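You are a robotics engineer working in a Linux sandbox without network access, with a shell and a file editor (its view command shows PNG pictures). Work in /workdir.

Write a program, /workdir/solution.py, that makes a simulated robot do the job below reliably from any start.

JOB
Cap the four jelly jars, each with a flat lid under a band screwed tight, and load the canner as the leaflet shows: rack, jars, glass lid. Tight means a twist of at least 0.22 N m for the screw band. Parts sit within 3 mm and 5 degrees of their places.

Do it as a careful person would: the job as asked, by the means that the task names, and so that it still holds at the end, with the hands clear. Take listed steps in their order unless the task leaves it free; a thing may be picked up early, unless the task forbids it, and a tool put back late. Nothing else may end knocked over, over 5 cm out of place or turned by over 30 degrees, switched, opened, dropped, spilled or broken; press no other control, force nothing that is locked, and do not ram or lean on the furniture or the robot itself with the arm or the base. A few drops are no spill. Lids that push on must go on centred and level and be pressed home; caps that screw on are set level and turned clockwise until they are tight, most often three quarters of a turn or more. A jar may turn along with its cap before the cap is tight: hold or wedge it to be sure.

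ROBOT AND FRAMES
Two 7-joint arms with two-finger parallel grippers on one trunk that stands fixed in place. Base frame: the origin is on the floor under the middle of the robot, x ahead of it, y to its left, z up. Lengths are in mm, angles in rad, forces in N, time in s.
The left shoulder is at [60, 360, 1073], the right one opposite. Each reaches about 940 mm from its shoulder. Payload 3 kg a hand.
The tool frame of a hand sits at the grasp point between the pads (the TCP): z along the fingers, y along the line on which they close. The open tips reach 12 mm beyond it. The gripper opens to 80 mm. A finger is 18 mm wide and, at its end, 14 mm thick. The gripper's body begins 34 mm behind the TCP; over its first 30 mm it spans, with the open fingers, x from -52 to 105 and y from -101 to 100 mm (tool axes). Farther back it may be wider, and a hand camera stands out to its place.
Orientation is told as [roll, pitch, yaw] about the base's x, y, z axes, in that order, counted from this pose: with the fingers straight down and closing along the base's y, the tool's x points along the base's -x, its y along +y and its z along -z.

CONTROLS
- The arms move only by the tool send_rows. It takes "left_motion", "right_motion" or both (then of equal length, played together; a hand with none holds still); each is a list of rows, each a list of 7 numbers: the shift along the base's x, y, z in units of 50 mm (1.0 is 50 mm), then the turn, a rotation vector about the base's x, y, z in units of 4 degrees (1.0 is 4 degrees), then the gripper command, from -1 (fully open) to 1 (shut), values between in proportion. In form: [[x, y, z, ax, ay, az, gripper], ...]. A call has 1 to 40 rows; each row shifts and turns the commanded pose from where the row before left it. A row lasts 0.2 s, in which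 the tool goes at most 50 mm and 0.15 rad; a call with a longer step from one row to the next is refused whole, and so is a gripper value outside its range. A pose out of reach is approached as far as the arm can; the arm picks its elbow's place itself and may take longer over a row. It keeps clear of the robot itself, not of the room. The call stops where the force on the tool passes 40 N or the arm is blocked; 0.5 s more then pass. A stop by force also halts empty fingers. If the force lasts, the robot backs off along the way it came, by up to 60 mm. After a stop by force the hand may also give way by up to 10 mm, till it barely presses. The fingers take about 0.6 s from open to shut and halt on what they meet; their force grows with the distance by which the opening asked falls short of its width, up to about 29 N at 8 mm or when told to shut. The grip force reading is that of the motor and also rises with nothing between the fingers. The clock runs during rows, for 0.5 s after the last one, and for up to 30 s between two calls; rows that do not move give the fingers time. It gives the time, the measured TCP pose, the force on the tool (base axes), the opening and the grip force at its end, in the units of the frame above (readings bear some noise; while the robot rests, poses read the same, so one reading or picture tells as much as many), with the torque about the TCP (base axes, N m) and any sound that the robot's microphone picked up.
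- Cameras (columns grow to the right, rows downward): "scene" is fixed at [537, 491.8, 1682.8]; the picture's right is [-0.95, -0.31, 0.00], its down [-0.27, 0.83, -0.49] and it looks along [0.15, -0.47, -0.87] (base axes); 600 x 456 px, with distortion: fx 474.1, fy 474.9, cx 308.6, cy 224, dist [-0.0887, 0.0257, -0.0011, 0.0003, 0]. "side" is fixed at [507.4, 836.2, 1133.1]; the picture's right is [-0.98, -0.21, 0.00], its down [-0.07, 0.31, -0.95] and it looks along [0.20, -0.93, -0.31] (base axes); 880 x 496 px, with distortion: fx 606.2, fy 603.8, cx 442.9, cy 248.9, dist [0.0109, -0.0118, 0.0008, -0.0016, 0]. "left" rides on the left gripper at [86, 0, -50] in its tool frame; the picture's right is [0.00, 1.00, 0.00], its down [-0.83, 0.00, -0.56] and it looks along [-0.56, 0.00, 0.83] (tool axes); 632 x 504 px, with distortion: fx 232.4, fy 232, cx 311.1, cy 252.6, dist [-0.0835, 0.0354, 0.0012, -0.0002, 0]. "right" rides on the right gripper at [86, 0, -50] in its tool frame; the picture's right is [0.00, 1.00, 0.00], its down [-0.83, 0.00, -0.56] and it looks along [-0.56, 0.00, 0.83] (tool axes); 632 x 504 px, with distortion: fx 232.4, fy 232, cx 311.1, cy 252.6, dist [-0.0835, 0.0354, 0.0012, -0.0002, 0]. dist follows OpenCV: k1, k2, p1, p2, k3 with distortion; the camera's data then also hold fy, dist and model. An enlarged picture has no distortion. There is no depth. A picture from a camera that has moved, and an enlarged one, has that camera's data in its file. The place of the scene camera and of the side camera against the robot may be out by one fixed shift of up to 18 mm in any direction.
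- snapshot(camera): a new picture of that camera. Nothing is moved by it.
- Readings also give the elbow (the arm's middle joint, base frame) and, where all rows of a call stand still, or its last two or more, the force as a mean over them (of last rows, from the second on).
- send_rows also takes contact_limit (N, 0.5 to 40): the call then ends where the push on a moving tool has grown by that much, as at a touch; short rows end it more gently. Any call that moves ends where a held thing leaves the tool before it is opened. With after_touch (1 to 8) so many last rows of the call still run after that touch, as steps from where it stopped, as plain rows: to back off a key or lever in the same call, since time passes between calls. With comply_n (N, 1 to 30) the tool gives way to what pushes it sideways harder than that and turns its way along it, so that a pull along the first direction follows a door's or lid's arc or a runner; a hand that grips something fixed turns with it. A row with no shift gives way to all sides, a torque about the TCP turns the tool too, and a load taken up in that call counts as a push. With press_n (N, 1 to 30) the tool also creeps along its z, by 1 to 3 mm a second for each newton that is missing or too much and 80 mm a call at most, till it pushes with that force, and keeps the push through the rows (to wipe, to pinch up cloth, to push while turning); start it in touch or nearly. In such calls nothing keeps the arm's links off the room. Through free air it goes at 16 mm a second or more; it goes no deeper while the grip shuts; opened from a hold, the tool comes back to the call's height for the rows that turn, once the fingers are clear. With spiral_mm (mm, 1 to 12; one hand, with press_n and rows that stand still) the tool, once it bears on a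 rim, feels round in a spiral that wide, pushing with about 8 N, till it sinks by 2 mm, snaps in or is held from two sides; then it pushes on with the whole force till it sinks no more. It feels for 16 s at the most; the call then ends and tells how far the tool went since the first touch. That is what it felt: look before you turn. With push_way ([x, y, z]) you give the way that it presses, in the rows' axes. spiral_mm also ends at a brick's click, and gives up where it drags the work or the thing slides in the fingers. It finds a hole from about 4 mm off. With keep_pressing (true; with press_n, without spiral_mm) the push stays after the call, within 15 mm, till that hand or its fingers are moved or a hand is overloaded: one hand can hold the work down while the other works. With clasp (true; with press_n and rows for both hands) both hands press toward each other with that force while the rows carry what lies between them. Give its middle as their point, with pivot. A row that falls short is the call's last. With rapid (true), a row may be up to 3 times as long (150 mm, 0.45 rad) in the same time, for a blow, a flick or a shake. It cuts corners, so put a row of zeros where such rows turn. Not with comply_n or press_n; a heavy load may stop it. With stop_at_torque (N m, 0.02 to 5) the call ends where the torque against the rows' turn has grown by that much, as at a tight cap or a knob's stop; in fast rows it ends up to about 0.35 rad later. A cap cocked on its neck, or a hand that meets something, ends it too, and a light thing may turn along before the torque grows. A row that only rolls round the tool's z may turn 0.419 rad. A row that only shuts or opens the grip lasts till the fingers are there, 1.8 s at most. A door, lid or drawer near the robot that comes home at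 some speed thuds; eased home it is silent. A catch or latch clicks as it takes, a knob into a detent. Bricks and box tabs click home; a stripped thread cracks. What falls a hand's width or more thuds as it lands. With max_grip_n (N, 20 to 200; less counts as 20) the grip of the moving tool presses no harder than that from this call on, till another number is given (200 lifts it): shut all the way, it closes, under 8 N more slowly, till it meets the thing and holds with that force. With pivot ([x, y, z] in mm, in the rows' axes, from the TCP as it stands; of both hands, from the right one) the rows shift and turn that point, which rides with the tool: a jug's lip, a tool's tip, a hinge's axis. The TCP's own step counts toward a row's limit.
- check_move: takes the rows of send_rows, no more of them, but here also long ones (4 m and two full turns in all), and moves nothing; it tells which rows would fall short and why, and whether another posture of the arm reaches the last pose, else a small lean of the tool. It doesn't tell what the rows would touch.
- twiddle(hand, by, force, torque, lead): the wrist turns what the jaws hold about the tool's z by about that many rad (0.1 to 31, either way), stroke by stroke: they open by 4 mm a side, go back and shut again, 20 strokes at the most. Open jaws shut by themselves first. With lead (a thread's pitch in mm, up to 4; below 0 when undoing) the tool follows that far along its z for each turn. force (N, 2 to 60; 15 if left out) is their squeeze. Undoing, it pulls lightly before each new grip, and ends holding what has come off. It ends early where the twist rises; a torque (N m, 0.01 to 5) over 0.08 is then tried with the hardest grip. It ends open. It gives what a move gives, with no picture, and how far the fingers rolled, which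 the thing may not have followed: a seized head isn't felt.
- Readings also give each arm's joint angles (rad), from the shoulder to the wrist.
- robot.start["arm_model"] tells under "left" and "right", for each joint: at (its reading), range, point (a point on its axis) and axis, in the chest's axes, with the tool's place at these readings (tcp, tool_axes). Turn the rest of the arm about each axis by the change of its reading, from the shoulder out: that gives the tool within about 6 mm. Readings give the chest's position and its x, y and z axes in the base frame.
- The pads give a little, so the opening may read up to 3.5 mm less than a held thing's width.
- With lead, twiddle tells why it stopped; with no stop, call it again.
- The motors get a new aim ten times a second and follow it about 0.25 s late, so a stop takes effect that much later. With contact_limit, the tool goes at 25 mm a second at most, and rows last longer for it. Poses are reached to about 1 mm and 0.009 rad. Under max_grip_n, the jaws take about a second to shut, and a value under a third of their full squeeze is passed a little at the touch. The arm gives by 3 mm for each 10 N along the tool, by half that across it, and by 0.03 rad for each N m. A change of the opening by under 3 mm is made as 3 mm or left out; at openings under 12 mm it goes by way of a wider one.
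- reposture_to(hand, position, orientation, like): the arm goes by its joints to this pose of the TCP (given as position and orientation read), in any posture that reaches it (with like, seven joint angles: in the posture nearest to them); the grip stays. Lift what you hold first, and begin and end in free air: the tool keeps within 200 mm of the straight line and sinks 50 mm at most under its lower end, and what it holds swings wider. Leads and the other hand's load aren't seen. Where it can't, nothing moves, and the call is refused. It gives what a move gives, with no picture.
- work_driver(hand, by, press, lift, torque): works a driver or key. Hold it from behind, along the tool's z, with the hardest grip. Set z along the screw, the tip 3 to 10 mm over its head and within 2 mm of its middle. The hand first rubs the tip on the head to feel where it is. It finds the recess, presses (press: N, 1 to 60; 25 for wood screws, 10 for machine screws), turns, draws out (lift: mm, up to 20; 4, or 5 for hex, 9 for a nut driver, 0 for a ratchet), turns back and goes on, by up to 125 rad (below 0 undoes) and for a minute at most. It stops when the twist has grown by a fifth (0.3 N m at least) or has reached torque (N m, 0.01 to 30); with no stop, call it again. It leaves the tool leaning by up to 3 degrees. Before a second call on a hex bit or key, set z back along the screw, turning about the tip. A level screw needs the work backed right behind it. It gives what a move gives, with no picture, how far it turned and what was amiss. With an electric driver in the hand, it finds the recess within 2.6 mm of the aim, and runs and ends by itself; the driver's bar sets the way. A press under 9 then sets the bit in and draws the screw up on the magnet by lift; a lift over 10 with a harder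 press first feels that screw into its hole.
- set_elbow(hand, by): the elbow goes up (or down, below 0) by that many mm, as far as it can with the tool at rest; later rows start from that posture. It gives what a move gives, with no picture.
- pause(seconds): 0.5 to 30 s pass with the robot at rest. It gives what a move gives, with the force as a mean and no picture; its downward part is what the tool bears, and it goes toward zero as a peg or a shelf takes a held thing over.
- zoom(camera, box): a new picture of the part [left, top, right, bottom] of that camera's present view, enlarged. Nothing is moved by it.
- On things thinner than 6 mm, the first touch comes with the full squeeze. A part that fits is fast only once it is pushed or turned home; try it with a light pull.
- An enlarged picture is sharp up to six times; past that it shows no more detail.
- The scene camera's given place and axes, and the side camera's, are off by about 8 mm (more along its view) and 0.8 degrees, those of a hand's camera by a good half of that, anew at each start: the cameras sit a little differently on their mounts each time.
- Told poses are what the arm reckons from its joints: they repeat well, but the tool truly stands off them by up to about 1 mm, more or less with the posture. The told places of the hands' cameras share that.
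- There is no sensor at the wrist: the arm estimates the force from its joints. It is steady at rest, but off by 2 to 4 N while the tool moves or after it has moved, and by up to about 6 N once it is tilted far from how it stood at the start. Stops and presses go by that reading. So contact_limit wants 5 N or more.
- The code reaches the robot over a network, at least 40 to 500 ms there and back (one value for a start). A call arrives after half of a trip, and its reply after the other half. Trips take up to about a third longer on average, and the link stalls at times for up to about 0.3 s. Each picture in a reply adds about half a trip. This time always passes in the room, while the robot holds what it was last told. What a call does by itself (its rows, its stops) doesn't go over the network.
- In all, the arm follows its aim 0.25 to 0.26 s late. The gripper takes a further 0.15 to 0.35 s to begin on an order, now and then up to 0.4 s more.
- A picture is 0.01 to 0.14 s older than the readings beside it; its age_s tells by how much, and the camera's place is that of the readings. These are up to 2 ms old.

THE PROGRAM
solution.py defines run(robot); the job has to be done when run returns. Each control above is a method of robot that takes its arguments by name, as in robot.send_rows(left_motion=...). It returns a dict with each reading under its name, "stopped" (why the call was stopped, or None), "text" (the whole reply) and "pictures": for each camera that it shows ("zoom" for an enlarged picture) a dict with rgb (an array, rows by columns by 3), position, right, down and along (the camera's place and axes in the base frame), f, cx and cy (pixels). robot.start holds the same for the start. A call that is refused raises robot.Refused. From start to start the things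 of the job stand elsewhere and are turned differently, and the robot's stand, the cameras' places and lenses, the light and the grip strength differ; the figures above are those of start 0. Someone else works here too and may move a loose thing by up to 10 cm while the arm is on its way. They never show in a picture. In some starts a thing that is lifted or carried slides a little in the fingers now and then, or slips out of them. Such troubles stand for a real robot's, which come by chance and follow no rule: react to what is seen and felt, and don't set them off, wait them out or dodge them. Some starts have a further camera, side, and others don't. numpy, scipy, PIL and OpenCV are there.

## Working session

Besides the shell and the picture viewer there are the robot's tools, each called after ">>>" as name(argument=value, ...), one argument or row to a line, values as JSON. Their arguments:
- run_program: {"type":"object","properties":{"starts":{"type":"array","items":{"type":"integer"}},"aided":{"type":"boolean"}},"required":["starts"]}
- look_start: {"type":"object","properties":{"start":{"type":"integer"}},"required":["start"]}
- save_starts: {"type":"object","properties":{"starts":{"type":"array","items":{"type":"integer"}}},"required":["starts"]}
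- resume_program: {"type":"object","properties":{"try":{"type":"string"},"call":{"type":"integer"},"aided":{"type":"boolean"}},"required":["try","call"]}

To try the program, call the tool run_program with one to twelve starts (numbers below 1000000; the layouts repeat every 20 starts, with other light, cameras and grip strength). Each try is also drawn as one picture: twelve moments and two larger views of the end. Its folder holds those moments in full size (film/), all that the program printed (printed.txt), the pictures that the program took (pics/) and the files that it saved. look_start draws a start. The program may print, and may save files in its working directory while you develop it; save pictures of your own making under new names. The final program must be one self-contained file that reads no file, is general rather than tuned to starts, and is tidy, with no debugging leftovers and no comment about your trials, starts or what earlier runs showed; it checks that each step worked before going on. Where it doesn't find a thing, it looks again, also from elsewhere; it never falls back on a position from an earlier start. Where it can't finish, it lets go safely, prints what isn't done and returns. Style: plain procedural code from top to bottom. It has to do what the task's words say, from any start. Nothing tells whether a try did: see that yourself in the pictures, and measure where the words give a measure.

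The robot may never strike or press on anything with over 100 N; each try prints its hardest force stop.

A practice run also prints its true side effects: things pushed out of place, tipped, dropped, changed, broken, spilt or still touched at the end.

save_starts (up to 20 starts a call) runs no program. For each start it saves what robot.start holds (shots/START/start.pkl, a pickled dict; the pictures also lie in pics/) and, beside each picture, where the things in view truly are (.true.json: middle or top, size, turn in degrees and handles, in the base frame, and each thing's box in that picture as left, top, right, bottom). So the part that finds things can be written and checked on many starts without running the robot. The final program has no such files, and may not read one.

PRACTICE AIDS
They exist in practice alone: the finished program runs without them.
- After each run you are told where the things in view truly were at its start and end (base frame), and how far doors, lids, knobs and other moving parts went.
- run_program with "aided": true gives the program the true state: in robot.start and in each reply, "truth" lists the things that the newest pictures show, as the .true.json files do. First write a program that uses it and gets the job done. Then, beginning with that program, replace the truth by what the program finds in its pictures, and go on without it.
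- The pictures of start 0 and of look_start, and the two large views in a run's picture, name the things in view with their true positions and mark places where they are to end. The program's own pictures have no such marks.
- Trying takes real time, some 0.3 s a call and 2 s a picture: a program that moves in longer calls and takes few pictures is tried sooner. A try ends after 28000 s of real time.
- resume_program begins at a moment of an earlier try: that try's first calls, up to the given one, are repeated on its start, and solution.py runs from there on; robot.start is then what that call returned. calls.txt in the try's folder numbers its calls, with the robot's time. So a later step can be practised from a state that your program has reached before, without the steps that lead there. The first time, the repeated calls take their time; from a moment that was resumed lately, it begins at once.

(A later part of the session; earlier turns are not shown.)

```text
truly, at the end (base frame, mm): enamel canner middle [727.0, -24.0, 800.0], turned 0.0 degrees; jar rack middle [727.0, -25.0, 796.0], turned -90.0 degrees; glass canner lid middle [728.0, -25.0, 864.0], turned -90.0 degrees; grape jelly jar middle [766.0, -67.0, 787.0], turned -65.0 degrees; flat jar lid middle [767.0, -67.0, 817.0], turned -59.0 degrees; grape jelly jar middle [688.0, 14.0, 787.0], turned -146.0 degrees; flat jar lid middle [688.0, 14.0, 817.0], turned -146.0 degrees; grape jelly jar middle [686.0, -65.0, 787.0], turned -65.0 degrees; flat jar lid middle [687.0, -65.0, 817.0], turned -66.0 degrees; grape jelly jar middle [769.0, 14.0, 787.0], turned -74.0 degrees; flat jar lid middle [769.0, 14.0, 817.0], turned -73.0 degrees; screw band middle [686.0, -65.0, 812.0], turned -162.0 degrees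; screw band middle [766.0, -67.0, 812.0], turned -153.0 degrees; screw band middle [688.0, 14.0, 812.0], turned 118.0 degrees; screw band middle [769.0, 14.0, 812.0], turned -168.0 degrees; canning tray middle [738.0, 259.0, 756.0], turned -92.0 degrees
                                                                                                                                                                                                                                                                                                                                                                                                                                                                                                                                                                                                                                                                                                                                                                                                                                                                                                                                                                                                                                                                                                                                                                                                                                                                                                                                                                                                                                                                                                                                                                                                                                                                                                                                                                                                                                                                                                                                                                                                                                                                                                                                                                                                                                 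                                                                                                                                                                                                                                                                                                                                                               end

start 10: the program ran to its end; ended at 1581 s after 802 calls; force stops 0; side effects: none; picture: runs/022_start10/film.png
truly, at the start (base frame, mm): enamel canner middle [737.0, -25.0, 800.0], turned -6.0 degrees; jar rack middle [650.0, -257.0, 792.0], turned -92.0 degrees; glass canner lid middle [840.0, -400.0, 771.0], turned -90.0 degrees; grape jelly jar middle [609.0, 170.0, 784.0], turned -92.0 degrees; flat jar lid middle [612.0, 253.0, 765.0], turned -92.0 degrees; grape jelly jar middle [689.0, 167.0, 784.0], turned -92.0 degrees; flat jar lid middle [692.0, 250.0, 765.0], turned -92.0 degrees; grape jelly jar middle [769.0, 165.0, 784.0], turned -92.0 degrees; flat jar lid middle [772.0, 248.0, 765.0], turned -92.0 degrees; grape jelly jar middle [849.0, 162.0, 784.0], turned -92.0 degrees; flat jar lid middle [852.0, 245.0, 765.0], turned -92.0 degrees; screw band middle [614.0, 336.0, 761.0], turned -92.0 degrees; screw band middle [694.0, 333.0, 761.0], turned -92.0 degrees; screw band middle [774.0, 331.0, 761.0], turned -92.0 degrees; screw band middle [854.0, 328.0, 761.0], turned -92.0 degrees; canning tray middle [732.0, 249.0, 756.0], turned -92.0 degrees
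truly, at the end (base frame, mm): enamel canner middle [737.0, -25.0, 800.0], turned -6.0 degrees; jar rack middle [737.0, -25.0, 796.0], turned -96.0 degrees; glass canner lid middle [737.0, -25.0, 864.0], turned -87.0 degrees; grape jelly jar middle [771.0, -69.0, 787.0], turned 102.0 degrees; flat jar lid middle [771.0, -69.0, 817.0], turned 101.0 degrees; grape jelly jar middle [701.0, 19.0, 787.0], turned 24.0 degrees; flat jar lid middle [701.0, 19.0, 817.0], turned 23.0 degrees; grape jelly jar middle [692.0, -61.0, 787.0], turned -97.0 degrees; flat jar lid middle [693.0, -61.0, 817.0], turned -97.0 degrees; grape jelly jar middle [781.0, 9.0, 787.0], turned 87.0 degrees; flat jar lid middle [780.0, 10.0, 817.0], turned 85.0 degrees; screw band middle [692.0, -61.0, 812.0], turned 175.0 degrees; screw band middle [771.0, -69.0, 812.0], turned 6.0 degrees; screw band middle [701.0, 19.0, 812.0], turned -73.0 degrees; screw band middle [781.0, 9.0, 812.0], turned -9.0 degrees; canning tray middle [732.0, 249.0, 756.0], turned -92.0 degrees
                                                                                                                                                                                                                                                                                                                                                                                                                                                                                                                                                                                                                                                                                                                                                                                                                                                                                                                                                                                                                                                                                                                                                                                                                                                                                                                                                                                        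                                                                                                                                                                                                                                                                                                                                                                                                                                                                                                                                                                                                                                                                                                                                                                                                                                                                                                                                                                                                                                                                                                                                                                                                        end

start 11: the program ran to its end; ended at 1363 s after 784 calls; force stops 0; side effects: none; picture: runs/022_start11/film.png
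truly, at the start (base frame, mm): enamel canner middle [705.0, -20.0, 800.0], turned -3.0 degrees; jar rack middle [659.0, -263.0, 792.0], turned -89.0 degrees; glass canner lid middle [840.0, -400.0, 771.0], turned -90.0 degrees; grape jelly jar middle [623.0, 179.0, 784.0], turned -88.0 degrees; flat jar lid middle [619.0, 262.0, 765.0], turned -88.0 degrees; grape jelly jar middle [703.0, 182.0, 784.0], turned -88.0 degrees; flat jar lid middle [699.0, 265.0, 765.0], turned -88.0 degrees; grape jelly jar middle [782.0, 185.0, 784.0], turned -88.0 degrees; flat jar lid middle [779.0, 268.0, 765.0], turned -88.0 degrees; grape jelly jar middle [862.0, 188.0, 784.0], turned -88.0 degrees; flat jar lid middle [859.0, 271.0, 765.0], turned -88.0 degrees; screw band middle [616.0, 345.0, 761.0], turned -88.0 degrees; screw band middle [696.0, 348.0, 761.0], turned -88.0 degrees; screw band middle [776.0, 351.0, 761.0], turned -88.0 degrees; screw band middle [856.0, 354.0, 761.0], turned -88.0 degrees; canning tray middle [739.0, 267.0, 756.0], turned -88.0 degrees
truly, at the end (base frame, mm): enamel canner middle [705.0, -20.0, 800.0], turned -3.0 degrees; jar rack middle [705.0, -19.0, 796.0], turned -92.0 degrees; glass canner lid middle [705.0, -20.0, 864.0], turned -90.0 degrees; grape jelly jar middle [744.0, -61.0, 787.0], turned -51.0 degrees; flat jar lid middle [743.0, -61.0, 817.0], turned -51.0 degrees; grape jelly jar middle [668.0, 22.0, 787.0], turned -131.0 degrees; flat jar lid middle [667.0, 23.0, 817.0], turned -132.0 degrees; grape jelly jar middle [664.0, -57.0, 787.0], turned 87.0 degrees; flat jar lid middle [664.0, -57.0, 817.0], turned 86.0 degrees; grape jelly jar middle [749.0, 19.0, 787.0], turned -73.0 degrees; flat jar lid middle [749.0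, 19.0, 817.0], turned -74.0 degrees; screw band middle [664.0, -57.0, 812.0], turned -11.0 degrees; screw band middle [744.0, -61.0, 812.0], turned -148.0 degrees; screw band middle [668.0, 22.0, 812.0], turned 134.0 degrees; screw band middle [749.0, 19.0, 812.0], turned -169.0 degrees; canning tray middle [740.0, 267.0, 756.0], turned -88.0 degrees
                                                                                                                                                                                                                                                                                                                                                                                                                                                                                                                                                                                                                                                                                                                                                                                                                                                                                                                                                                                                                                                                                                                                                                                                                                                                                                                                                                                                                                                                                                                                                                                                                                                                                                                                                                                                                                                                                                                                                                                                                                                                                                                              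                                                                                                                                                                                                                                                                                                                                                                                                                                                                  end

start 12: the program ran to its end; ended at 1255 s after 753 calls; force stops 0; side effects: none; picture: runs/022_start12/film.png
truly, at the start (base frame, mm): enamel canner middle [745.0, -24.0, 800.0], turned -3.0 degrees; jar rack middle [654.0, -251.0, 792.0], turned -84.0 degrees; glass canner lid middle [843.0, -402.0, 771.0], turned -89.0 degrees; grape jelly jar middle [618.0, 199.0, 784.0], turned -95.0 degrees; flat jar lid middle [625.0, 282.0, 765.0], turned -95.0 degrees; grape jelly jar middle [697.0, 192.0, 784.0], turned -95.0 degrees; flat jar lid middle [705.0, 274.0, 765.0], turned -95.0 degrees; grape jelly jar middle [777.0, 184.0, 784.0], turned -95.0 degrees; flat jar lid middle [784.0, 267.0, 765.0], turned -95.0 degrees; grape jelly jar middle [857.0, 177.0, 784.0], turned -95.0 degrees; flat jar lid middle [864.0, 260.0, 765.0], turned -95.0 degrees; screw band middle [633.0, 364.0, 761.0], turned -95.0 degrees; screw band middle [712.0, 357.0, 761.0], turned -95.0 degrees; screw band middle [792.0, 350.0, 761.0], turned -95.0 degrees; screw band middle [872.0, 342.0, 761.0], turned -95.0 degrees; canning tray middle [745.0, 271.0, 756.0], turned -95.0 degrees
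truly, at the end (base frame, mm): enamel canner middle [675.0, 30.0, 800.0], turned -3.0 degrees; jar rack middle [676.0, 31.0, 796.0], turned -92.0 degrees; glass canner lid middle [676.0, 30.0, 864.0], turned -89.0 degrees; grape jelly jar middle [637.0, 72.0, 787.0], turned -157.0 degrees; flat jar lid middle [637.0, 72.0, 817.0], turned -158.0 degrees; grape jelly jar middle [634.0, -7.0, 787.0], turned -62.0 degrees; flat jar lid middle [634.0, -6.0, 817.0], turned -61.0 degrees; grape jelly jar middle [716.0, 69.0, 787.0], turned -47.0 degrees; flat jar lid middle [717.0, 70.0, 817.0], turned -47.0 degrees; grape jelly jar middle [713.0, -10.0, 787.0], turned -109.0 degrees; flat jar lid middle [713.0, -11.0, 817.0], turned -109.0 degrees; screw band middle [716.0, 69.0, 812.0], turned -142.0 degrees; screw band middle [637.0, 72.0, 812.0], turned 107.0 degrees; screw band middle [634.0, -7.0, 812.0], turned -156.0 degrees; screw band middle [713.0, -10.0, 812.0], turned 155.0 degrees; canning tray middle [745.0, 271.0, 756.0], turned -95.0 degrees
                                                                                                                                                                                                                                                                                                                                                                                                                                                                                                                                                                                                                                                                                                                                                                                                                                                                                                                                                                                                                                                                                                                                                                                                                                                                                                                                                                               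                                                                                                                                                                                                                                                                                                                                                                                                                                                                                                                                                                                                                                                                                                                                                                                                                                                                                                                                                                                                                                                                                                                                                                                                                 end

start 13: the program ran to its end; ended at 1379 s after 801 calls; force stops 0; side effects: none; picture: runs/022_start13/film.png
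truly, at the start (base frame, mm): enamel canner middle [773.0, -20.0, 800.0], turned 4.0 degrees; jar rack middle [654.0, -271.0, 792.0], turned -88.0 degrees; glass canner lid middle [840.0, -400.0, 771.0], turned -90.0 degrees; grape jelly jar middle [623.0, 167.0, 784.0], turned -88.0 degrees; flat jar lid middle [621.0, 250.0, 765.0], turned -88.0 degrees; grape jelly jar middle [703.0, 170.0, 784.0], turned -88.0 degrees; flat jar lid middle [700.0, 252.0, 765.0], turned -88.0 degrees; grape jelly jar middle [783.0, 172.0, 784.0], turned -88.0 degrees; flat jar lid middle [780.0, 255.0, 765.0], turned -88.0 degrees; grape jelly jar middle [863.0, 175.0, 784.0], turned -88.0 degrees; flat jar lid middle [860.0, 258.0, 765.0], turned -88.0 degrees; screw band middle [618.0, 333.0, 761.0], turned -88.0 degrees; screw band middle [698.0, 335.0, 761.0], turned -88.0 degrees; screw band middle [778.0, 338.0, 761.0], turned -88.0 degrees; screw band middle [857.0, 341.0, 761.0], turned -88.0 degrees; canning tray middle [740.0, 254.0, 756.0], turned -88.0 degrees
truly, at the end (base frame, mm): enamel canner middle [773.0, -20.0, 800.0], turned 4.0 degrees; jar rack middle [774.0, -20.0, 796.0], turned -86.0 degrees; glass canner lid middle [773.0, -20.0, 864.0], turned -82.0 degrees; grape jelly jar middle [818.0, -58.0, 787.0], turned 158.0 degrees; flat jar lid middle [818.0, -58.0, 817.0], turned 158.0 degrees; grape jelly jar middle [732.0, 17.0, 787.0], turned -64.0 degrees; flat jar lid middle [732.0, 17.0, 817.0], turned -65.0 degrees; grape jelly jar middle [812.0, 22.0, 787.0], turned 70.0 degrees; flat jar lid middle [812.0, 22.0, 817.0], turned 70.0 degrees; grape jelly jar middle [738.0, -63.0, 787.0], turned -18.0 degrees; flat jar lid middle [738.0,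 -63.0, 817.0], turned -19.0 degrees; screw band middle [812.0, 22.0, 812.0], turned -25.0 degrees; screw band middle [818.0, -58.0, 812.0], turned 64.0 degrees; screw band middle [732.0, 17.0, 812.0], turned -160.0 degrees; screw band middle [738.0, -63.0, 812.0], turned -108.0 degrees; canning tray middle [741.0, 254.0, 756.0], turned -88.0 degrees
                                                                                                                                                                                                                                                                                                                                                                                                                                                                                                                                                                                                                                                                                                                                                                                                                                                                                                                                                                                                                                                                                                                                                                                                                                                                                                                                                                                                                                                                                                                                                                                                                                                                                                                                                                                                                                                                                                                                                                                                                                                                                                                               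                                                                                                                                                                                                                                                                                                                                                                                                                                                                 end

start 14: the program ran to its end; ended at 1302 s after 744 calls; force stops 0; side effects: none; picture: runs/022_start14/film.png
truly, at the start (base frame, mm): enamel canner middle [730.0, -26.0, 800.0], turned -2.0 degrees; jar rack middle [649.0, -273.0, 792.0], turned -92.0 degrees; glass canner lid middle [840.0, -400.0, 771.0], turned -90.0 degrees; grape jelly jar middle [610.0, 204.0, 784.0], turned -93.0 degrees; flat jar lid middle [614.0, 287.0, 765.0], turned -93.0 degrees; grape jelly jar middle [690.0, 200.0, 784.0], turned -93.0 degrees; flat jar lid middle [694.0, 283.0, 765.0], turned -93.0 degrees; grape jelly jar middle [770.0, 196.0, 784.0], turned -93.0 degrees; flat jar lid middle [774.0, 279.0, 765.0], turned -93.0 degrees; grape jelly jar middle [850.0, 192.0, 784.0], turned -93.0 degrees; flat jar lid middle [854.0, 275.0, 765.0], turned -93.0 degrees; screw band middle [618.0, 370.0, 761.0], turned -93.0 degrees; screw band middle [698.0, 366.0, 761.0], turned -93.0 degrees; screw band middle [778.0, 362.0, 761.0], turned -93.0 degrees; screw band middle [858.0, 358.0, 761.0], turned -93.0 degrees
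truly, at the end (base frame, mm): enamel canner middle [730.0, -26.0, 800.0], turned -2.0 degrees; jar rack middle [729.0, -27.0, 796.0], turned -92.0 degrees; glass canner lid middle [731.0, -27.0, 864.0], turned -90.0 degrees; grape jelly jar middle [768.0, -69.0, 787.0], turned -60.0 degrees; flat jar lid middle [768.0, -69.0, 817.0], turned -60.0 degrees; grape jelly jar middle [691.0, 16.0, 787.0], turned -153.0 degrees; flat jar lid middle [691.0, 17.0, 817.0], turned -153.0 degrees; grape jelly jar middle [687.0, -64.0, 787.0], turned -68.0 degrees; flat jar lid middle [688.0, -64.0, 817.0], turned -68.0 degrees; grape jelly jar middle [771.0, 12.0, 787.0], turned -73.0 degrees; flat jar lid middle [771.0, 12.0, 817.0], turned -74.0 degrees; screw band middle [687.0, -64.0, 812.0], turned -160.0 degrees; screw band middle [768.0, -69.0, 812.0], turned -155.0 degrees; screw band middle [691.0, 16.0, 812.0], turned 112.0 degrees; screw band middle [771.0, 12.0, 812.0], turned -167.0 degrees; canning tray middle [734.0, 281.0, 756.0], turned -93.0 degrees
                                                                                                                                                                                                                                                                                                                                                                                                                                                                                                                                                                                                                                                                                                                                                                                                                                                                                                                                                                                                                                                                                                                                                                                                                                                                                                                                                                          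                                                                                                                                                                                                                                                                                                                                                                                                                                                                                                                                                                                                                                                                                                                                                                                                                                                                                                                                                                                                                                                                                                                                                                                                                      end

start 15: the program ran to its end; ended at 1291 s after 751 calls; force stops 0; side effects: none; picture: runs/022_start15/film.png
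truly, at the start (base frame, mm): enamel canner middle [747.0, -26.0, 800.0], turned 0.0 degrees; jar rack middle [646.0, -274.0, 792.0], turned -94.0 degrees; glass canner lid middle [840.0, -400.0, 771.0], turned -90.0 degrees; grape jelly jar middle [610.0, 166.0, 784.0], turned -92.0 degrees; flat jar lid middle [612.0, 249.0, 765.0], turned -92.0 degrees; grape jelly jar middle [690.0, 164.0, 784.0], turned -92.0 degrees; flat jar lid middle [692.0, 247.0, 765.0], turned -92.0 degrees; grape jelly jar middle [770.0, 162.0, 784.0], turned -92.0 degrees; flat jar lid middle [772.0, 245.0, 765.0], turned -92.0 degrees; grape jelly jar middle [850.0, 160.0, 784.0], turned -92.0 degrees; flat jar lid middle [852.0, 243.0, 765.0], turned -92.0 degrees; screw band middle [615.0, 332.0, 761.0], turned -92.0 degrees; screw band middle [695.0, 330.0, 761.0], turned -92.0 degrees; screw band middle [775.0, 328.0, 761.0], turned -92.0 degrees; screw band middle [854.0, 326.0, 761.0], turned -92.0 degrees; canning tray middle [732.0, 246.0, 756.0], turned -92.0 degrees
truly, at the end (base frame, mm): enamel canner middle [747.0, -26.0, 800.0], turned 0.0 degrees; jar rack middle [746.0, -26.0, 796.0], turned -90.0 degrees; glass canner lid middle [747.0, -25.0, 864.0], turned -90.0 degrees; grape jelly jar middle [786.0, -66.0, 787.0], turned -55.0 degrees; flat jar lid middle [787.0, -66.0, 817.0], turned -56.0 degrees; grape jelly jar middle [707.0, 14.0, 787.0], turned -133.0 degrees; flat jar lid middle [707.0, 14.0, 817.0], turned -134.0 degrees; grape jelly jar middle [788.0, 12.0, 787.0], turned -102.0 degrees; flat jar lid middle [788.0, 12.0, 817.0], turned -103.0 degrees; grape jelly jar middle [706.0, -66.0, 787.0], turned -72.0 degrees; flat jar lid middle [707.0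, -65.0, 817.0], turned -72.0 degrees; screw band middle [788.0, 12.0, 812.0], turned 162.0 degrees; screw band middle [786.0, -66.0, 812.0], turned -151.0 degrees; screw band middle [707.0, 14.0, 812.0], turned 132.0 degrees; screw band middle [706.0, -66.0, 812.0], turned -166.0 degrees; canning tray middle [733.0, 246.0, 756.0], turned -92.0 degrees
                                                                                                                                                                                                                                                                                                                                                                                                                                                                                                                                                                                                                                                                                                                                                                                                                                                                                                                                                                                                                                                                                                                                                                                                                                                                                                                                                                                                                                                                                                                                                                                                                                                                                                                                                                                                                                                                                                                                                                                                                                                                                                                             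                                                                                                                                                                                                                                                                                                                                                                                                                                                                   end

start 16: the program ran to its end; ended at 1329 s after 729 calls; force stops 0; side effects: none; picture: runs/022_start16/film.png
truly, at the start (base frame, mm): enamel canner middle [730.0, -24.0, 800.0], turned 3.0 degrees; jar rack middle [652.0, -254.0, 792.0], turned -91.0 degrees; glass canner lid middle [840.0, -400.0, 771.0], turned -90.0 degrees; grape jelly jar middle [621.0, 165.0, 784.0], turned -94.0 degrees; flat jar lid middle [626.0, 248.0, 765.0], turned -94.0 degrees; grape jelly jar middle [701.0, 160.0, 784.0], turned -94.0 degrees; flat jar lid middle [706.0, 243.0, 765.0], turned -94.0 degrees; grape jelly jar middle [781.0, 155.0, 784.0], turned -94.0 degrees; flat jar lid middle [786.0, 238.0, 765.0], turned -94.0 degrees; grape jelly jar middle [860.0, 150.0, 784.0], turned -94.0 degrees; flat jar lid middle [866.0, 233.0, 765.0], turned -94.0 degrees; screw band middle [631.0, 330.0, 761.0], turned -94.0 degrees; screw band middle [711.0, 325.0, 761.0], turned -94.0 degrees; screw band middle [791.0, 320.0, 761.0], turned -94.0 degrees; screw band middle [871.0, 315.0, 761.0], turned -94.0 degrees
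truly, at the end (base frame, mm): enamel canner middle [730.0, -24.0, 800.0], turned 3.0 degrees; jar rack middle [730.0, -24.0, 796.0], turned -87.0 degrees; glass canner lid middle [730.0, -24.0, 864.0], turned -90.0 degrees; grape jelly jar middle [772.0, -61.0, 787.0], turned -59.0 degrees; flat jar lid middle [772.0, -61.0, 817.0], turned -59.0 degrees; grape jelly jar middle [688.0, 14.0, 787.0], turned -134.0 degrees; flat jar lid middle [688.0, 14.0, 817.0], turned -134.0 degrees; grape jelly jar middle [692.0, -66.0, 787.0], turned -99.0 degrees; flat jar lid middle [692.0, -66.0, 817.0], turned -99.0 degrees; grape jelly jar middle [768.0, 19.0, 787.0], turned -77.0 degrees; flat jar lid middle [768.0, 18.0, 817.0], turned -73.0 degrees; screw band middle [692.0, -66.0, 812.0], turned 166.0 degrees; screw band middle [772.0, -61.0, 812.0], turned -157.0 degrees; screw band middle [688.0, 14.0, 812.0], turned 131.0 degrees; screw band middle [768.0, 19.0, 812.0], turned -168.0 degrees; canning tray middle [746.0, 240.0, 756.0], turned -94.0 degrees
                                                                                                                                                                                                                                                                                                                                                                                                                                                                                                                                                                                                                                                                                                                                                                                                                                                                                                                                                                                                                                                                                                                                                                                                                                                                                                                                                                            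                                                                                                                                                                                                                                                                                                                                                                                                                                                                                                                                                                                                                                                                                                                                                                                                                                                                                                                                                                                                                                                                                                                                                                                                                    end

start 17: the program ran to its end; ended at 1369 s after 712 calls; force stops 0; side effects: none; picture: runs/022_start17/film.png
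truly, at the start (base frame, mm): enamel canner middle [740.0, -31.0, 800.0], turned -1.0 degrees; jar rack middle [645.0, -277.0, 792.0], turned -90.0 degrees; glass canner lid middle [840.0, -400.0, 771.0], turned -90.0 degrees; grape jelly jar middle [625.0, 170.0, 784.0], turned -92.0 degrees; flat jar lid middle [629.0, 253.0, 765.0], turned -92.0 degrees; grape jelly jar middle [705.0, 167.0, 784.0], turned -92.0 degrees; flat jar lid middle [709.0, 250.0, 765.0], turned -92.0 degrees; grape jelly jar middle [785.0, 163.0, 784.0], turned -92.0 degrees; flat jar lid middle [789.0, 246.0, 765.0], turned -92.0 degrees; grape jelly jar middle [865.0, 160.0, 784.0], turned -92.0 degrees; flat jar lid middle [868.0, 243.0, 765.0], turned -92.0 degrees; screw band middle [632.0, 336.0, 761.0], turned -92.0 degrees; screw band middle [712.0, 332.0, 761.0], turned -92.0 degrees; screw band middle [792.0, 329.0, 761.0], turned -92.0 degrees; screw band middle [872.0, 326.0, 761.0], turned -92.0 degrees; canning tray middle [749.0, 248.0, 756.0], turned -92.0 degrees
truly, at the end (base frame, mm): enamel canner middle [740.0, -31.0, 800.0], turned -1.0 degrees; jar rack middle [740.0, -31.0, 796.0], turned -91.0 degrees; glass canner lid middle [740.0, -31.0, 864.0], turned -90.0 degrees; grape jelly jar middle [780.0, -72.0, 787.0], turned -57.0 degrees; flat jar lid middle [780.0, -72.0, 817.0], turned -57.0 degrees; grape jelly jar middle [701.0, 9.0, 787.0], turned -123.0 degrees; flat jar lid middle [701.0, 9.0, 817.0], turned -124.0 degrees; grape jelly jar middle [700.0, -70.0, 787.0], turned -88.0 degrees; flat jar lid middle [700.0, -70.0, 817.0], turned -81.0 degrees; grape jelly jar middle [781.0, 7.0, 787.0], turned 76.0 degrees; flat jar lid middle [781.0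, 7.0, 817.0], turned 71.0 degrees; screw band middle [700.0, -70.0, 812.0], turned 179.0 degrees; screw band middle [780.0, -72.0, 812.0], turned -153.0 degrees; screw band middle [701.0, 9.0, 812.0], turned 142.0 degrees; screw band middle [781.0, 7.0, 812.0], turned -21.0 degrees; canning tray middle [749.0, 248.0, 756.0], turned -92.0 degrees
                                                                                                                                                                                                                                                                                                                                                                                                                                                                                                                                                                                                                                                                                                                                                                                                                                                                                                                                                                                                                                                                                                                                                                                                                                                                                                                                                                                                                                                                                                                                                                                                                                                                                                                                                                                                                                                                                                                                                                                                                                                                                                                                   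                                                                                                                                                                                                                                                                                                                                                                                                                                                             end

start 18: the program ran to its end; ended at 1208 s after 709 calls; force stops 0; side effects: none; picture: runs/022_start18/film.png
truly, at the start (base frame, mm): enamel canner middle [739.0, -26.0, 800.0], turned -1.0 degrees; jar rack middle [646.0, -244.0, 792.0], turned -91.0 degrees; glass canner lid middle [840.0, -400.0, 771.0], turned -90.0 degrees; grape jelly jar middle [629.0, 178.0, 784.0], turned -89.0 degrees; flat jar lid middle [628.0, 261.0, 765.0], turned -89.0 degrees; grape jelly jar middle [709.0, 180.0, 784.0], turned -89.0 degrees; flat jar lid middle [708.0, 263.0, 765.0], turned -89.0 degrees; grape jelly jar middle [789.0, 181.0, 784.0], turned -89.0 degrees; flat jar lid middle [788.0, 264.0, 765.0], turned -89.0 degrees; grape jelly jar middle [869.0, 183.0, 784.0], turned -89.0 degrees; flat jar lid middle [868.0, 266.0, 765.0], turned -89.0 degrees; screw band middle [626.0, 344.0, 761.0], turned -89.0 degrees; screw band middle [706.0, 346.0, 761.0], turned -89.0 degrees; screw band middle [786.0, 347.0, 761.0], turned -89.0 degrees; screw band middle [866.0, 349.0, 761.0], turned -89.0 degrees; canning tray middle [748.0, 264.0, 756.0], turned -89.0 degrees
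truly, at the end (base frame, mm): enamel canner middle [739.0, -26.0, 800.0], turned -1.0 degrees; jar rack middle [739.0, -26.0, 796.0], turned -91.0 degrees; glass canner lid middle [739.0, -26.0, 864.0], turned -90.0 degrees; grape jelly jar middle [778.0, -68.0, 787.0], turned -51.0 degrees; flat jar lid middle [778.0, -69.0, 817.0], turned -51.0 degrees; grape jelly jar middle [700.0, 14.0, 787.0], turned -130.0 degrees; flat jar lid middle [700.0, 14.0, 817.0], turned -131.0 degrees; grape jelly jar middle [780.0, 11.0, 787.0], turned 107.0 degrees; flat jar lid middle [780.0, 11.0, 817.0], turned 107.0 degrees; grape jelly jar middle [698.0, -65.0, 787.0], turned -66.0 degrees; flat jar lid middle [698.0, -65.0, 817.0], turned -66.0 degrees; screw band middle [780.0, 11.0, 812.0], turned 12.0 degrees; screw band middle [778.0, -68.0, 812.0], turned -145.0 degrees; screw band middle [700.0, 14.0, 812.0], turned 134.0 degrees; screw band middle [698.0, -65.0, 812.0], turned -161.0 degrees; canning tray middle [748.0, 264.0, 756.0], turned -89.0 degrees
                                                                                                                                                                                                                                                                                                                                                                                                                                                                                                                                                                                                                                                                                                                                                                                                                                                                                                                                                                                                                                                                                                                                                                                                                                                                                                                                                                            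                                                                                                                                                                                                                                                                                                                                                                                                                                                                                                                                                                                                                                                                                                                                                                                                                                                                                                                                                                                                                                                                                                                                                                                                                    end
```

```bash
cd /workdir && grep -n "Setback\|Done\|Not done\|Traceback\|SLID\|left the tool\|sound\|heard" runs/022_*/printed.txt | sed 's/runs.022_//; s/.printed.txt//' | cut -c1-170
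```

```text
start10:120:   . 122 t246 tighten/travel l [610.5 169.9 928.9] e[-0.1  0.5  0.2] y2.824 l-0.004 w44.9 g0.0 F[-0.2, 0.1, 0.8] M-0.17 NOTE stopped in row 6 (left hand): the
start10:121:Setback: the left arm was stopped on its way.
start10:377:HELD unslid 0.76 fit 0.90 d[ 0.6 -0.6  0. ] SLID
start10:835:Done: the jars are capped and the canner is loaded.
start11:375:   . 363 t617 tighten/travel l [787.4 185.4 897.4] e[  0.   -0.2 -32.1] y2.899 l-0.007 w0.0 g29.4 F[-0.5, -0.3, 0.1] M-0.09 NOTE stopped in row 4 (left hand):
start11:376:Setback: the left arm was stopped on its way.
start11:819:Done: the jars are capped and the canner is loaded.
start12:643:   . 620 t1050 load_jar/pick l [775.5 186.6 832.2] e[-0.  -0.1  0.1] y-2.060 l-0.000 w44.5 g0.0 F[0.0, -1.1, -0.1] M-0.08 NOTE stopped in row 4 (left hand): t
start12:644:Setback: the capped did not come along.
start12:782:Done: the jars are capped and the canner is loaded.
start13:505:Setback: the band did not come to rest at its place.
start13:540:HELD unslid 0.52 fit 0.78 d[0.6 0.  0. ] SLID
start13:841:Done: the jars are capped and the canner is loaded.
start14:317:Setback: the band has moved.
start14:774:Done: the jars are capped and the canner is loaded.
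start15:641:   . 619 t1069 load_jar/put/travel l [772.8 322.5 933.3] e[-0.2  0.5 -0.8] y1.223 l-0.105 w0.0 g31.9 F[-0.5, 0.1, 0.8] M-0.03 NOTE stopped in row 6 (left hand
start15:642:Setback: the left arm was stopped on its way.
start15:779:Done: the jars are capped and the canner is loaded.
start16:758:Done: the jars are capped and the canner is loaded.
start17:742:Done: the jars are capped and the canner is loaded.
start18:739:Done: the jars are capped and the canner is loaded.
start7:719:HELD unslid 0.69 fit 0.84 d[-0.6 -1.2  1.5] SLID
start7:763:Done: the jars are capped and the canner is loaded.
start8:736:Done: the jars are capped and the canner is loaded.
start9:448:HELD unslid 0.58 fit 0.72 d[ 0.6 -0.6  0. ] SLID
start9:598:HELD unslid 0.25 fit 0.66 d[-1.2 -1.2  1.5] SLID
start9:787:Done: the jars are capped and the canner is loaded.
```

View /workdir/runs/022_start12/film.png

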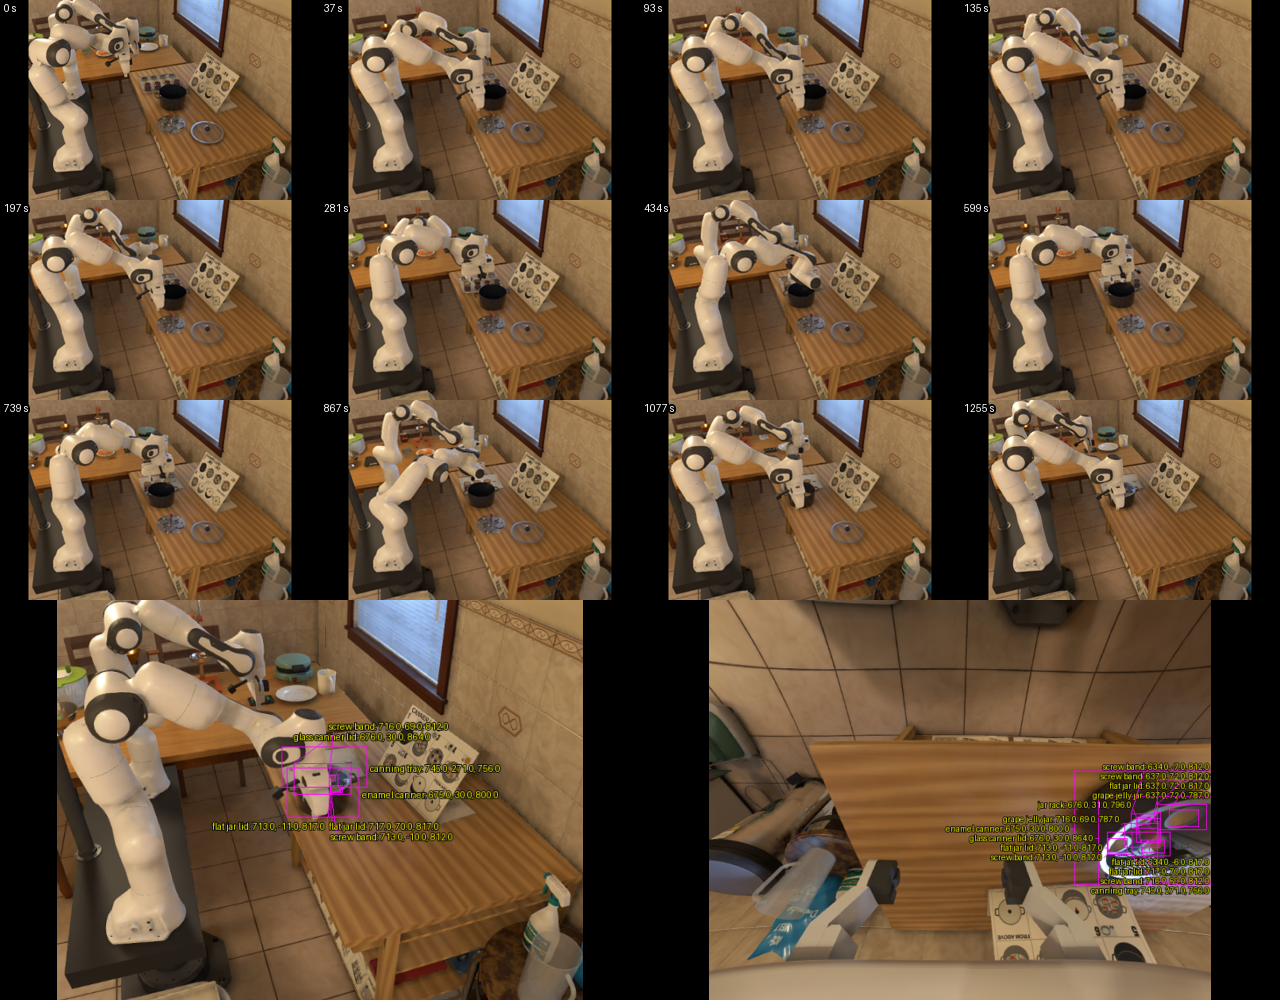

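```bash
cd /workdir && ls && wc -l src/*.py && cat build.sh
```

```text
__pycache__
build.sh
cal0.npy
cal0r.npy
data.py
dev.py
fl.sh
geo.py
kin.py
lg.sh
lib0.py
lib1.py
mont.py
mounts.pkl
pics
runs
shots
solution.py
src
src_v1
src_v2
start0
sub.py
t1.py
t10.py
t11.py
t12.py
t13.py
t14.py
t15.py
t16.py
t17.py
t18.py
t19.py
t2.py
t20.py
t21.py
t22.py
t23.py
t24.py
t3.py
t4.py
t5.py
t6.py
t7.py
t8.py
t9.py
tools_list.py
v
  122 src/a_motion.py
  168 src/b_vision.py
  156 src/c_things.py
  107 src/d_plan.py
  148 src/e_find.py
  149 src/f_handle.py
  316 src/g_job.py
   56 src/gather.py
   10 src/y_half.py
   61 src/z_debug.py
 1293 total
#!/bin/bash
cd /workdir; cat src/[a-g]_*.py > solution.py
[ "$1" = final ] || cat src/z_debug.py >> solution.py
python3 -m py_compile solution.py && wc -l solution.py
```

```bash
cd /workdir && cat src/a_*.py src/b_*.py
```

```text
"""Caps four jelly jars, then loads the canner: rack, jars, glass lid.

Things are found by fitting their outlines to the pictures of the hand cameras.
A pose is [x, y, z, yaw, tilt about x, tilt about y] in the base frame, in mm and rad.
A hand's posture is its place, its yaw, and its lean about the line on which the fingers close.
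"""
import cv2
import numpy as np
from scipy.optimize import least_squares
from scipy.spatial.transform import Rotation

# ---------------------------------------------------------------- moving the arms

SHOULDER = {"left": np.array([60., 360., 1073.]), "right": np.array([60., -360., 1073.])}
WRIST_RANGE = {"left": (-3.45, 1.85), "right": (-1.85, 3.45)}
PARK = {"left": np.array([520., 400., 1020.]), "right": np.array([520., -350., 1020.])}
FINGERS_DOWN = np.diag([-1., 1., -1.])
UP = np.array([0., 0., 1.])
CAMERA_PLACE = np.array([86., 0., -50.])
CAMERA_AXES = np.array([[0, 1, 0], [-0.827, 0, -0.562], [-0.562, 0, 0.827]]).T
state = {}


class Setback(Exception):
    """A step did not work; the robot has to look again before it goes on."""


def call(control, **arguments):
    reply = getattr(state["robot"], control)(**arguments)
    state["readings"].update(reply)
    return reply


def reading(hand, name):
    return np.array(state["readings"][f"{hand}_{name}"], float)


def heading(yaw):
    return np.array([np.cos(yaw), np.sin(yaw), 0.])


def tool_axes(yaw, lean):
    return Rotation.from_euler("xyz", [0, -lean, yaw]).as_matrix() @ FINGERS_DOWN


def bearing(hand, place):
    way = place[:2] - SHOULDER[hand][:2]
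    return np.arctan2(way[1], way[0])


def tool(hand):
    axes = Rotation.from_euler("xyz", reading(hand, "orientation")).as_matrix() @ FINGERS_DOWN
    return reading(hand, "position"), axes


def posture(hand):
    """The place, yaw and lean that the hand is aimed at."""
    place, axes = state["aim"][hand]
    middle = bearing(hand, place) + np.mean(WRIST_RANGE[hand])
    yaw = middle + (np.arctan2(-axes[0, 1], axes[1, 1]) - middle + np.pi) % (2 * np.pi) - np.pi
    return place, yaw, np.arctan2(axes[:, 2] @ heading(yaw), -axes[2, 2])


def spare_reach(hand, place, yaw, lean):
    """How much farther the arm could stretch, in mm."""
    fingers = np.sin(lean) * heading(yaw) - np.cos(lean) * UP
    way = place - 207 * fingers - SHOULDER[hand]
    along = way @ fingers
    return 710 - np.hypot(np.linalg.norm(way - along * fingers) - 88, along)


def drawn_in(hand, place, yaw, lean):
    """The place, or the nearest one toward the shoulder that the arm reaches."""
    return place + min(0., spare_reach(hand, place, yaw, lean) + 4) * heading(bearing(hand, place))


def correct_aim(hand, fully):
    """Draws the reckoned aim toward the measured pose; only partly where the gap is mere scatter."""
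    (place, axes), (measured, measured_axes) = state["aim"][hand], tool(hand)
    spin = Rotation.from_matrix(measured_axes @ axes.T).as_rotvec()
    share = 1. if fully or np.linalg.norm(measured - place) > 2.5 or np.linalg.norm(spin) > 0.03 else 0.45
    state["aim"][hand] = place + share * (measured - place), Rotation.from_rotvec(share * spin).as_matrix() @ axes


def move(hand, place=None, yaw=None, lean=None, step=30., turn=0.13, pressing=False, **options):
    """Moves straight to a posture, bending inward where the line leaves the reach. False if it was stopped."""
    start, yaw0, lean0 = posture(hand)
    place = start if place is None else np.array(place, float)
    yaw, lean = yaw0 if yaw is None else yaw, lean0 if lean is None else lean
    count = int(np.ceil(max(1, np.linalg.norm(place - start) / step, np.hypot(yaw - yaw0, lean - lean0) / turn)))
    grip = 1 - state["opening"][hand] / 40
    (here, axes), rows = state["aim"][hand], []
    for share in np.arange(1, count + 1) / count:
        angles = yaw0 + share * (yaw - yaw0), lean0 + share * (lean - lean0)
        there = drawn_in(hand, start + share * (place - start), *angles)
        spin = Rotation.from_matrix(tool_axes(*angles) @ axes.T).as_rotvec(degrees=True)
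        rows.append([*((there - here) / 50).tolist(), *(spin / 4).tolist(), grip])
        here, axes = there, tool_axes(*angles)
    rows.append([0.] * 6 + [grip])
    for first in range(0, len(rows), 40):
        if call("send_rows", **{hand + "_motion": rows[first:first + 40]}, **options)["stopped"]:
            correct_aim(hand, True)
            return False
    state["aim"][hand] = here, axes
    if not pressing:
        correct_aim(hand, False)
    return True


def go(hand, place, yaw=None, lean=None, **options):
    """A move through free air that has to arrive."""
    for _ in range(3):
        if not move(hand, place, yaw, lean, **options):
            raise Setback(f"the {hand} arm was stopped on its way")
        if np.linalg.norm(place - reading(hand, "position")) < 3:
            return
    raise Setback(f"the {hand} arm fell short of its goal")


def set_opening(hand, opening, force=200):
    state["opening"][hand] = opening
    call("send_rows", **{hand + "_motion": [[0.] * 6 + [1 - opening / 40]]}, max_grip_n=force)


# ---------------------------------------------------------------- fitting outlines to pictures

def circle(radius, z=0., middle=(0., 0.), count=60):
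    """An outline: each row is a point and the level normal of the edge there."""
    turn = np.arange(count) * 2 * np.pi / count
    c, s = np.cos(turn), np.sin(turn)
    return np.c_[middle[0] + radius * c, middle[1] + radius * s, z + 0 * c, c, s]


def bar(start, end, z, count):
    way = np.subtract(end, start) / np.linalg.norm(np.subtract(end, start))
    return np.c_[np.linspace(start, end, count), np.tile([z, way[1], -way[0]], (count, 1))]


def frame_of(pose):
    return Rotation.from_euler("zxy", pose[3:6]).as_matrix()


def placed(outline, pose):
    axes = frame_of(pose)
    return pose[:3] + outline[:, :3] @ axes.T, outline[:, 3:] @ axes[:, :2].T


def lens(picture):
    return (np.array([[picture["f"], 0, picture["cx"]], [0, picture.get("fy", picture["f"]), picture["cy"]], [0, 0, 1.]]),
            np.array(picture.get("dist", np.zeros(5)), float))


def pixels(picture, points):
    matrix, (k1, k2, p1, p2, k3) = lens(picture)
    local = (points - picture["position"]) @ picture["axes"]
    depth = np.maximum(local[..., 2], 1.)
    x, y = local[..., 0] / depth, local[..., 1] / depth
    r2 = x * x + y * y
    bend = 1 + r2 * (k1 + r2 * (k2 + r2 * k3))
    u = x * bend + 2 * p1 * x * y + p2 * (r2 + 2 * x * x)
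    v = y * bend + 2 * p2 * x * y + p1 * (r2 + 2 * y * y)
    return np.clip(np.stack([u, v], -1) * np.diag(matrix)[:2] + matrix[:2, 2], -1e4, 1e4)


def mounted(picture, mount):
    """The picture with its camera's place and axes corrected for how it sits on its mount."""
    axes = Rotation.from_matrix(picture["axes"]).as_matrix()
    return dict(picture, position=picture["position"] + axes @ mount[:3],
                axes=axes @ Rotation.from_rotvec(mount[3:] / 100).as_matrix())


def pixel_size(picture, place):
    return max((place[:3] - picture["position"]) @ picture["axes"][:, 2], 30.) / picture["f"]


def sample(picture, points, blur):
    """The log colours that the picture shows at these points of the room."""
    blur = round(blur, 1)
    if blur not in picture["shades"]:
        picture["shades"][blur] = np.log(cv2.GaussianBlur(picture["rgb"].astype(np.float32), (0, 0), blur) + 25)
    at = pixels(picture, points).astype(np.float32)
    return cv2.remap(picture["shades"][blur], at[..., 0], at[..., 1], cv2.INTER_LINEAR, borderValue=(np.nan,) * 3)


def edge_field(picture, middle, plane, size, cell):
    """The edges that the picture shows on a plane, as complex numbers of twice their direction."""
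    steps = np.arange(-size, size + 1) * cell
    grid = np.stack(np.meshgrid(steps, steps, indexing="ij"), -1)
    flat = sample(picture, middle + grid @ plane[:, :2].T, max(0.6, 0.6 * cell / pixel_size(picture, middle)))
    slope = np.nan_to_num(np.gradient(flat, axis=0)) + 1j * np.nan_to_num(np.gradient(flat, axis=1))
    return (slope ** 2).sum(-1) / ((abs(slope) ** 2).sum(-1) + 0.002)


def score_maps(picture, outline, middle, plane, span, cell, yaws):
    """How well the outline fits at each yaw and at each cell around the middle."""
    half = int(np.ceil(span / cell))
    size = half + int(np.hypot(outline[:, 0], outline[:, 1]).max() / cell) + 2
    maps = np.zeros((len(yaws), 2 * half + 1, 2 * half + 1))
    for z in np.unique(outline[:, 2]):
        field = edge_field(picture, middle + z * plane[:, 2], plane, size, cell)
        for total, yaw in zip(maps, yaws):
            points, normals = placed(outline[outline[:, 2] == z], np.array([0, 0, 0, yaw, 0, 0]))
            for (i, j), way in zip(np.rint(points[:, :2] / cell).astype(int) + size - half, normals @ [1, -1j, 0]):
                total += (field[i:i + 2 * half + 1, j:j + 2 * half + 1] * way ** 2).real
    return maps / len(outline)


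def matches(pictures, outline, guess, span, cell, rises=(0.,), turns=(0.,), count=1):
    """The best poses on a grid around the guess, with their scores."""
    yaws, plane = guess[3] + np.array(turns), frame_of(guess * [1, 1, 1, 0, 1, 1])
    maps = np.array([[score_maps(p, outline, guess[:3] + rise * plane[:, 2], plane, span, cell, yaws) for rise in rises]
                     for p in pictures])
    maps = np.sort(maps, 0)[-2:].mean(0)
    half, found = maps.shape[-1] // 2, []
    rows, columns = np.indices(maps.shape[2:])
    for _ in range(count):
        k, n, i, j = np.unravel_index(maps.argmax(), maps.shape)
        place = guess[:3] + plane @ [(i - half) * cell, (j - half) * cell, rises[k]]
        found.append((np.r_[place, yaws[n], guess[4:]], maps[k, n, i, j]))
        maps[..., np.hypot(rows - i, columns - j) * cell < 35] = -1
    return found


def edge_rays(picture, points, normals, window):
    """Sight lines to the nearest clear edge beside each point, and which of them were found."""
    steps = np.linspace(-window, window, 33)
    lines = sample(picture, points[:, None] + steps[:, None] * normals[:, None], 0.9)
    slope = np.linalg.norm(np.gradient(lines, steps, axis=1), axis=2)
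    seen = np.isfinite(slope).all(1)
    slope = np.nan_to_num(slope)
    peaks = (slope[:, 1:-1] >= slope[:, :-2]) & (slope[:, 1:-1] > slope[:, 2:])
    best = (peaks * slope[:, 1:-1] * np.exp(-(steps[1:-1] / window) ** 2)).argmax(1) + 1
    before, top, after = (slope[np.arange(len(best)), best + d] for d in (-1, 0, 1))
    shift = steps[best] + window / 16 * np.clip(0.5 * (after - before) / (2 * top - before - after + 1e-9), -0.5, 0.5)
    rays = points + shift[:, None] * normals - picture["position"]
    good = seen & peaks.any(1) & (top * pixel_size(picture, points.mean(0)) > 0.012)
    return rays / np.linalg.norm(rays, axis=1, keepdims=True), good


def edge_gaps(picture, outline, pose, rays):
    points, normals = placed(outline, pose)
    across = np.cross(rays, np.cross(frame_of(pose)[:, 2], normals))
    return ((points - picture["position"]) * across).sum(1) / np.linalg.norm(across, axis=1)


def refine(pictures, outline, pose, free, window):
    """Fits the free values of a pose to the edges; also gives the share of the outline that lies on one."""
    pose, free = pose.copy(), list(free)
    grain = max(pixel_size(p, pose) for p in pictures)
    slack = np.array([20, 20, 20, 0.5, 0.3, 0.3])[free]
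    for window in np.maximum(window * np.array([1, 0.7, 0.5, 0.4]), 2.5 * grain):
        edges = [edge_rays(p, *placed(outline, pose), window) for p in pictures]
        start = pose[free]

        def gaps(values):
            pose[free] = values
            return np.concatenate([edge_gaps(p, outline, pose, rays)[good] for p, (rays, good) in zip(pictures, edges)]
                                  + [(values - start) / slack])
        fit = least_squares(gaps, start, loss="cauchy", f_scale=window / 5, x_scale=slack)
        pose[free] = fit.x
    return pose, np.sum(abs(fit.fun[:-len(free)]) < 0.15 + 0.6 * grain) / (len(outline) * len(pictures))


def sight_lines(picture, marks, radius, guess):
    """The direction, in the camera's axes, of each round mark of a flat pattern."""
    outline = np.vstack([circle(radius, 0, mark, 20) for mark in marks])
    pose, _ = matches([picture], outline, guess, 30, 1.2, np.arange(-20, 21, 2.5), np.arange(-2, 3) * 0.02)[0]
    pose, _ = refine([picture], outline, pose, range(6), 3.)
    lines = []
    for number, mark in enumerate(marks):
        middle = np.r_[pose[:3] + frame_of(pose)[:, :2] @ mark, 0, 0, 0]
        middle, support = refine([picture], circle(radius, count=40), middle, [0, 1], 2.)
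        if support > 0.6:
            lines.append((picture, number, (middle[:3] - picture["position"]) @ picture["axes"]))
    return lines


def solve_mount(lines, marks, guess):
    """The camera's shift and turn that make the sight lines to each mark meet, and how far they still miss."""
    def misses(values):
        spots = np.c_[values[7:].reshape(-1, 2), np.full(len(marks), values[6])]
        views = [mounted(picture, values[:6]) for picture, _, _ in lines]
        return np.array([np.cross((spots[number] - view["position"]) @ view["axes"], way / np.linalg.norm(way))
                         for view, (_, number, way) in zip(views, lines)])
    start = np.r_[np.zeros(6), guess[2], (guess[:2] + marks @ frame_of(guess)[:2, :2].T).ravel()]
    weight = np.r_[[0.02] * 3, [0.1] * 3, 0.01, np.full(2 * len(marks), 0.001)]
    values = start
    for scale in (2., 0.2):
        values = least_squares(lambda v: np.r_[misses(v).ravel(), (v - start) * weight], values, loss="soft_l1", f_scale=scale).x
    return values, np.linalg.norm(misses(values), axis=1)
```

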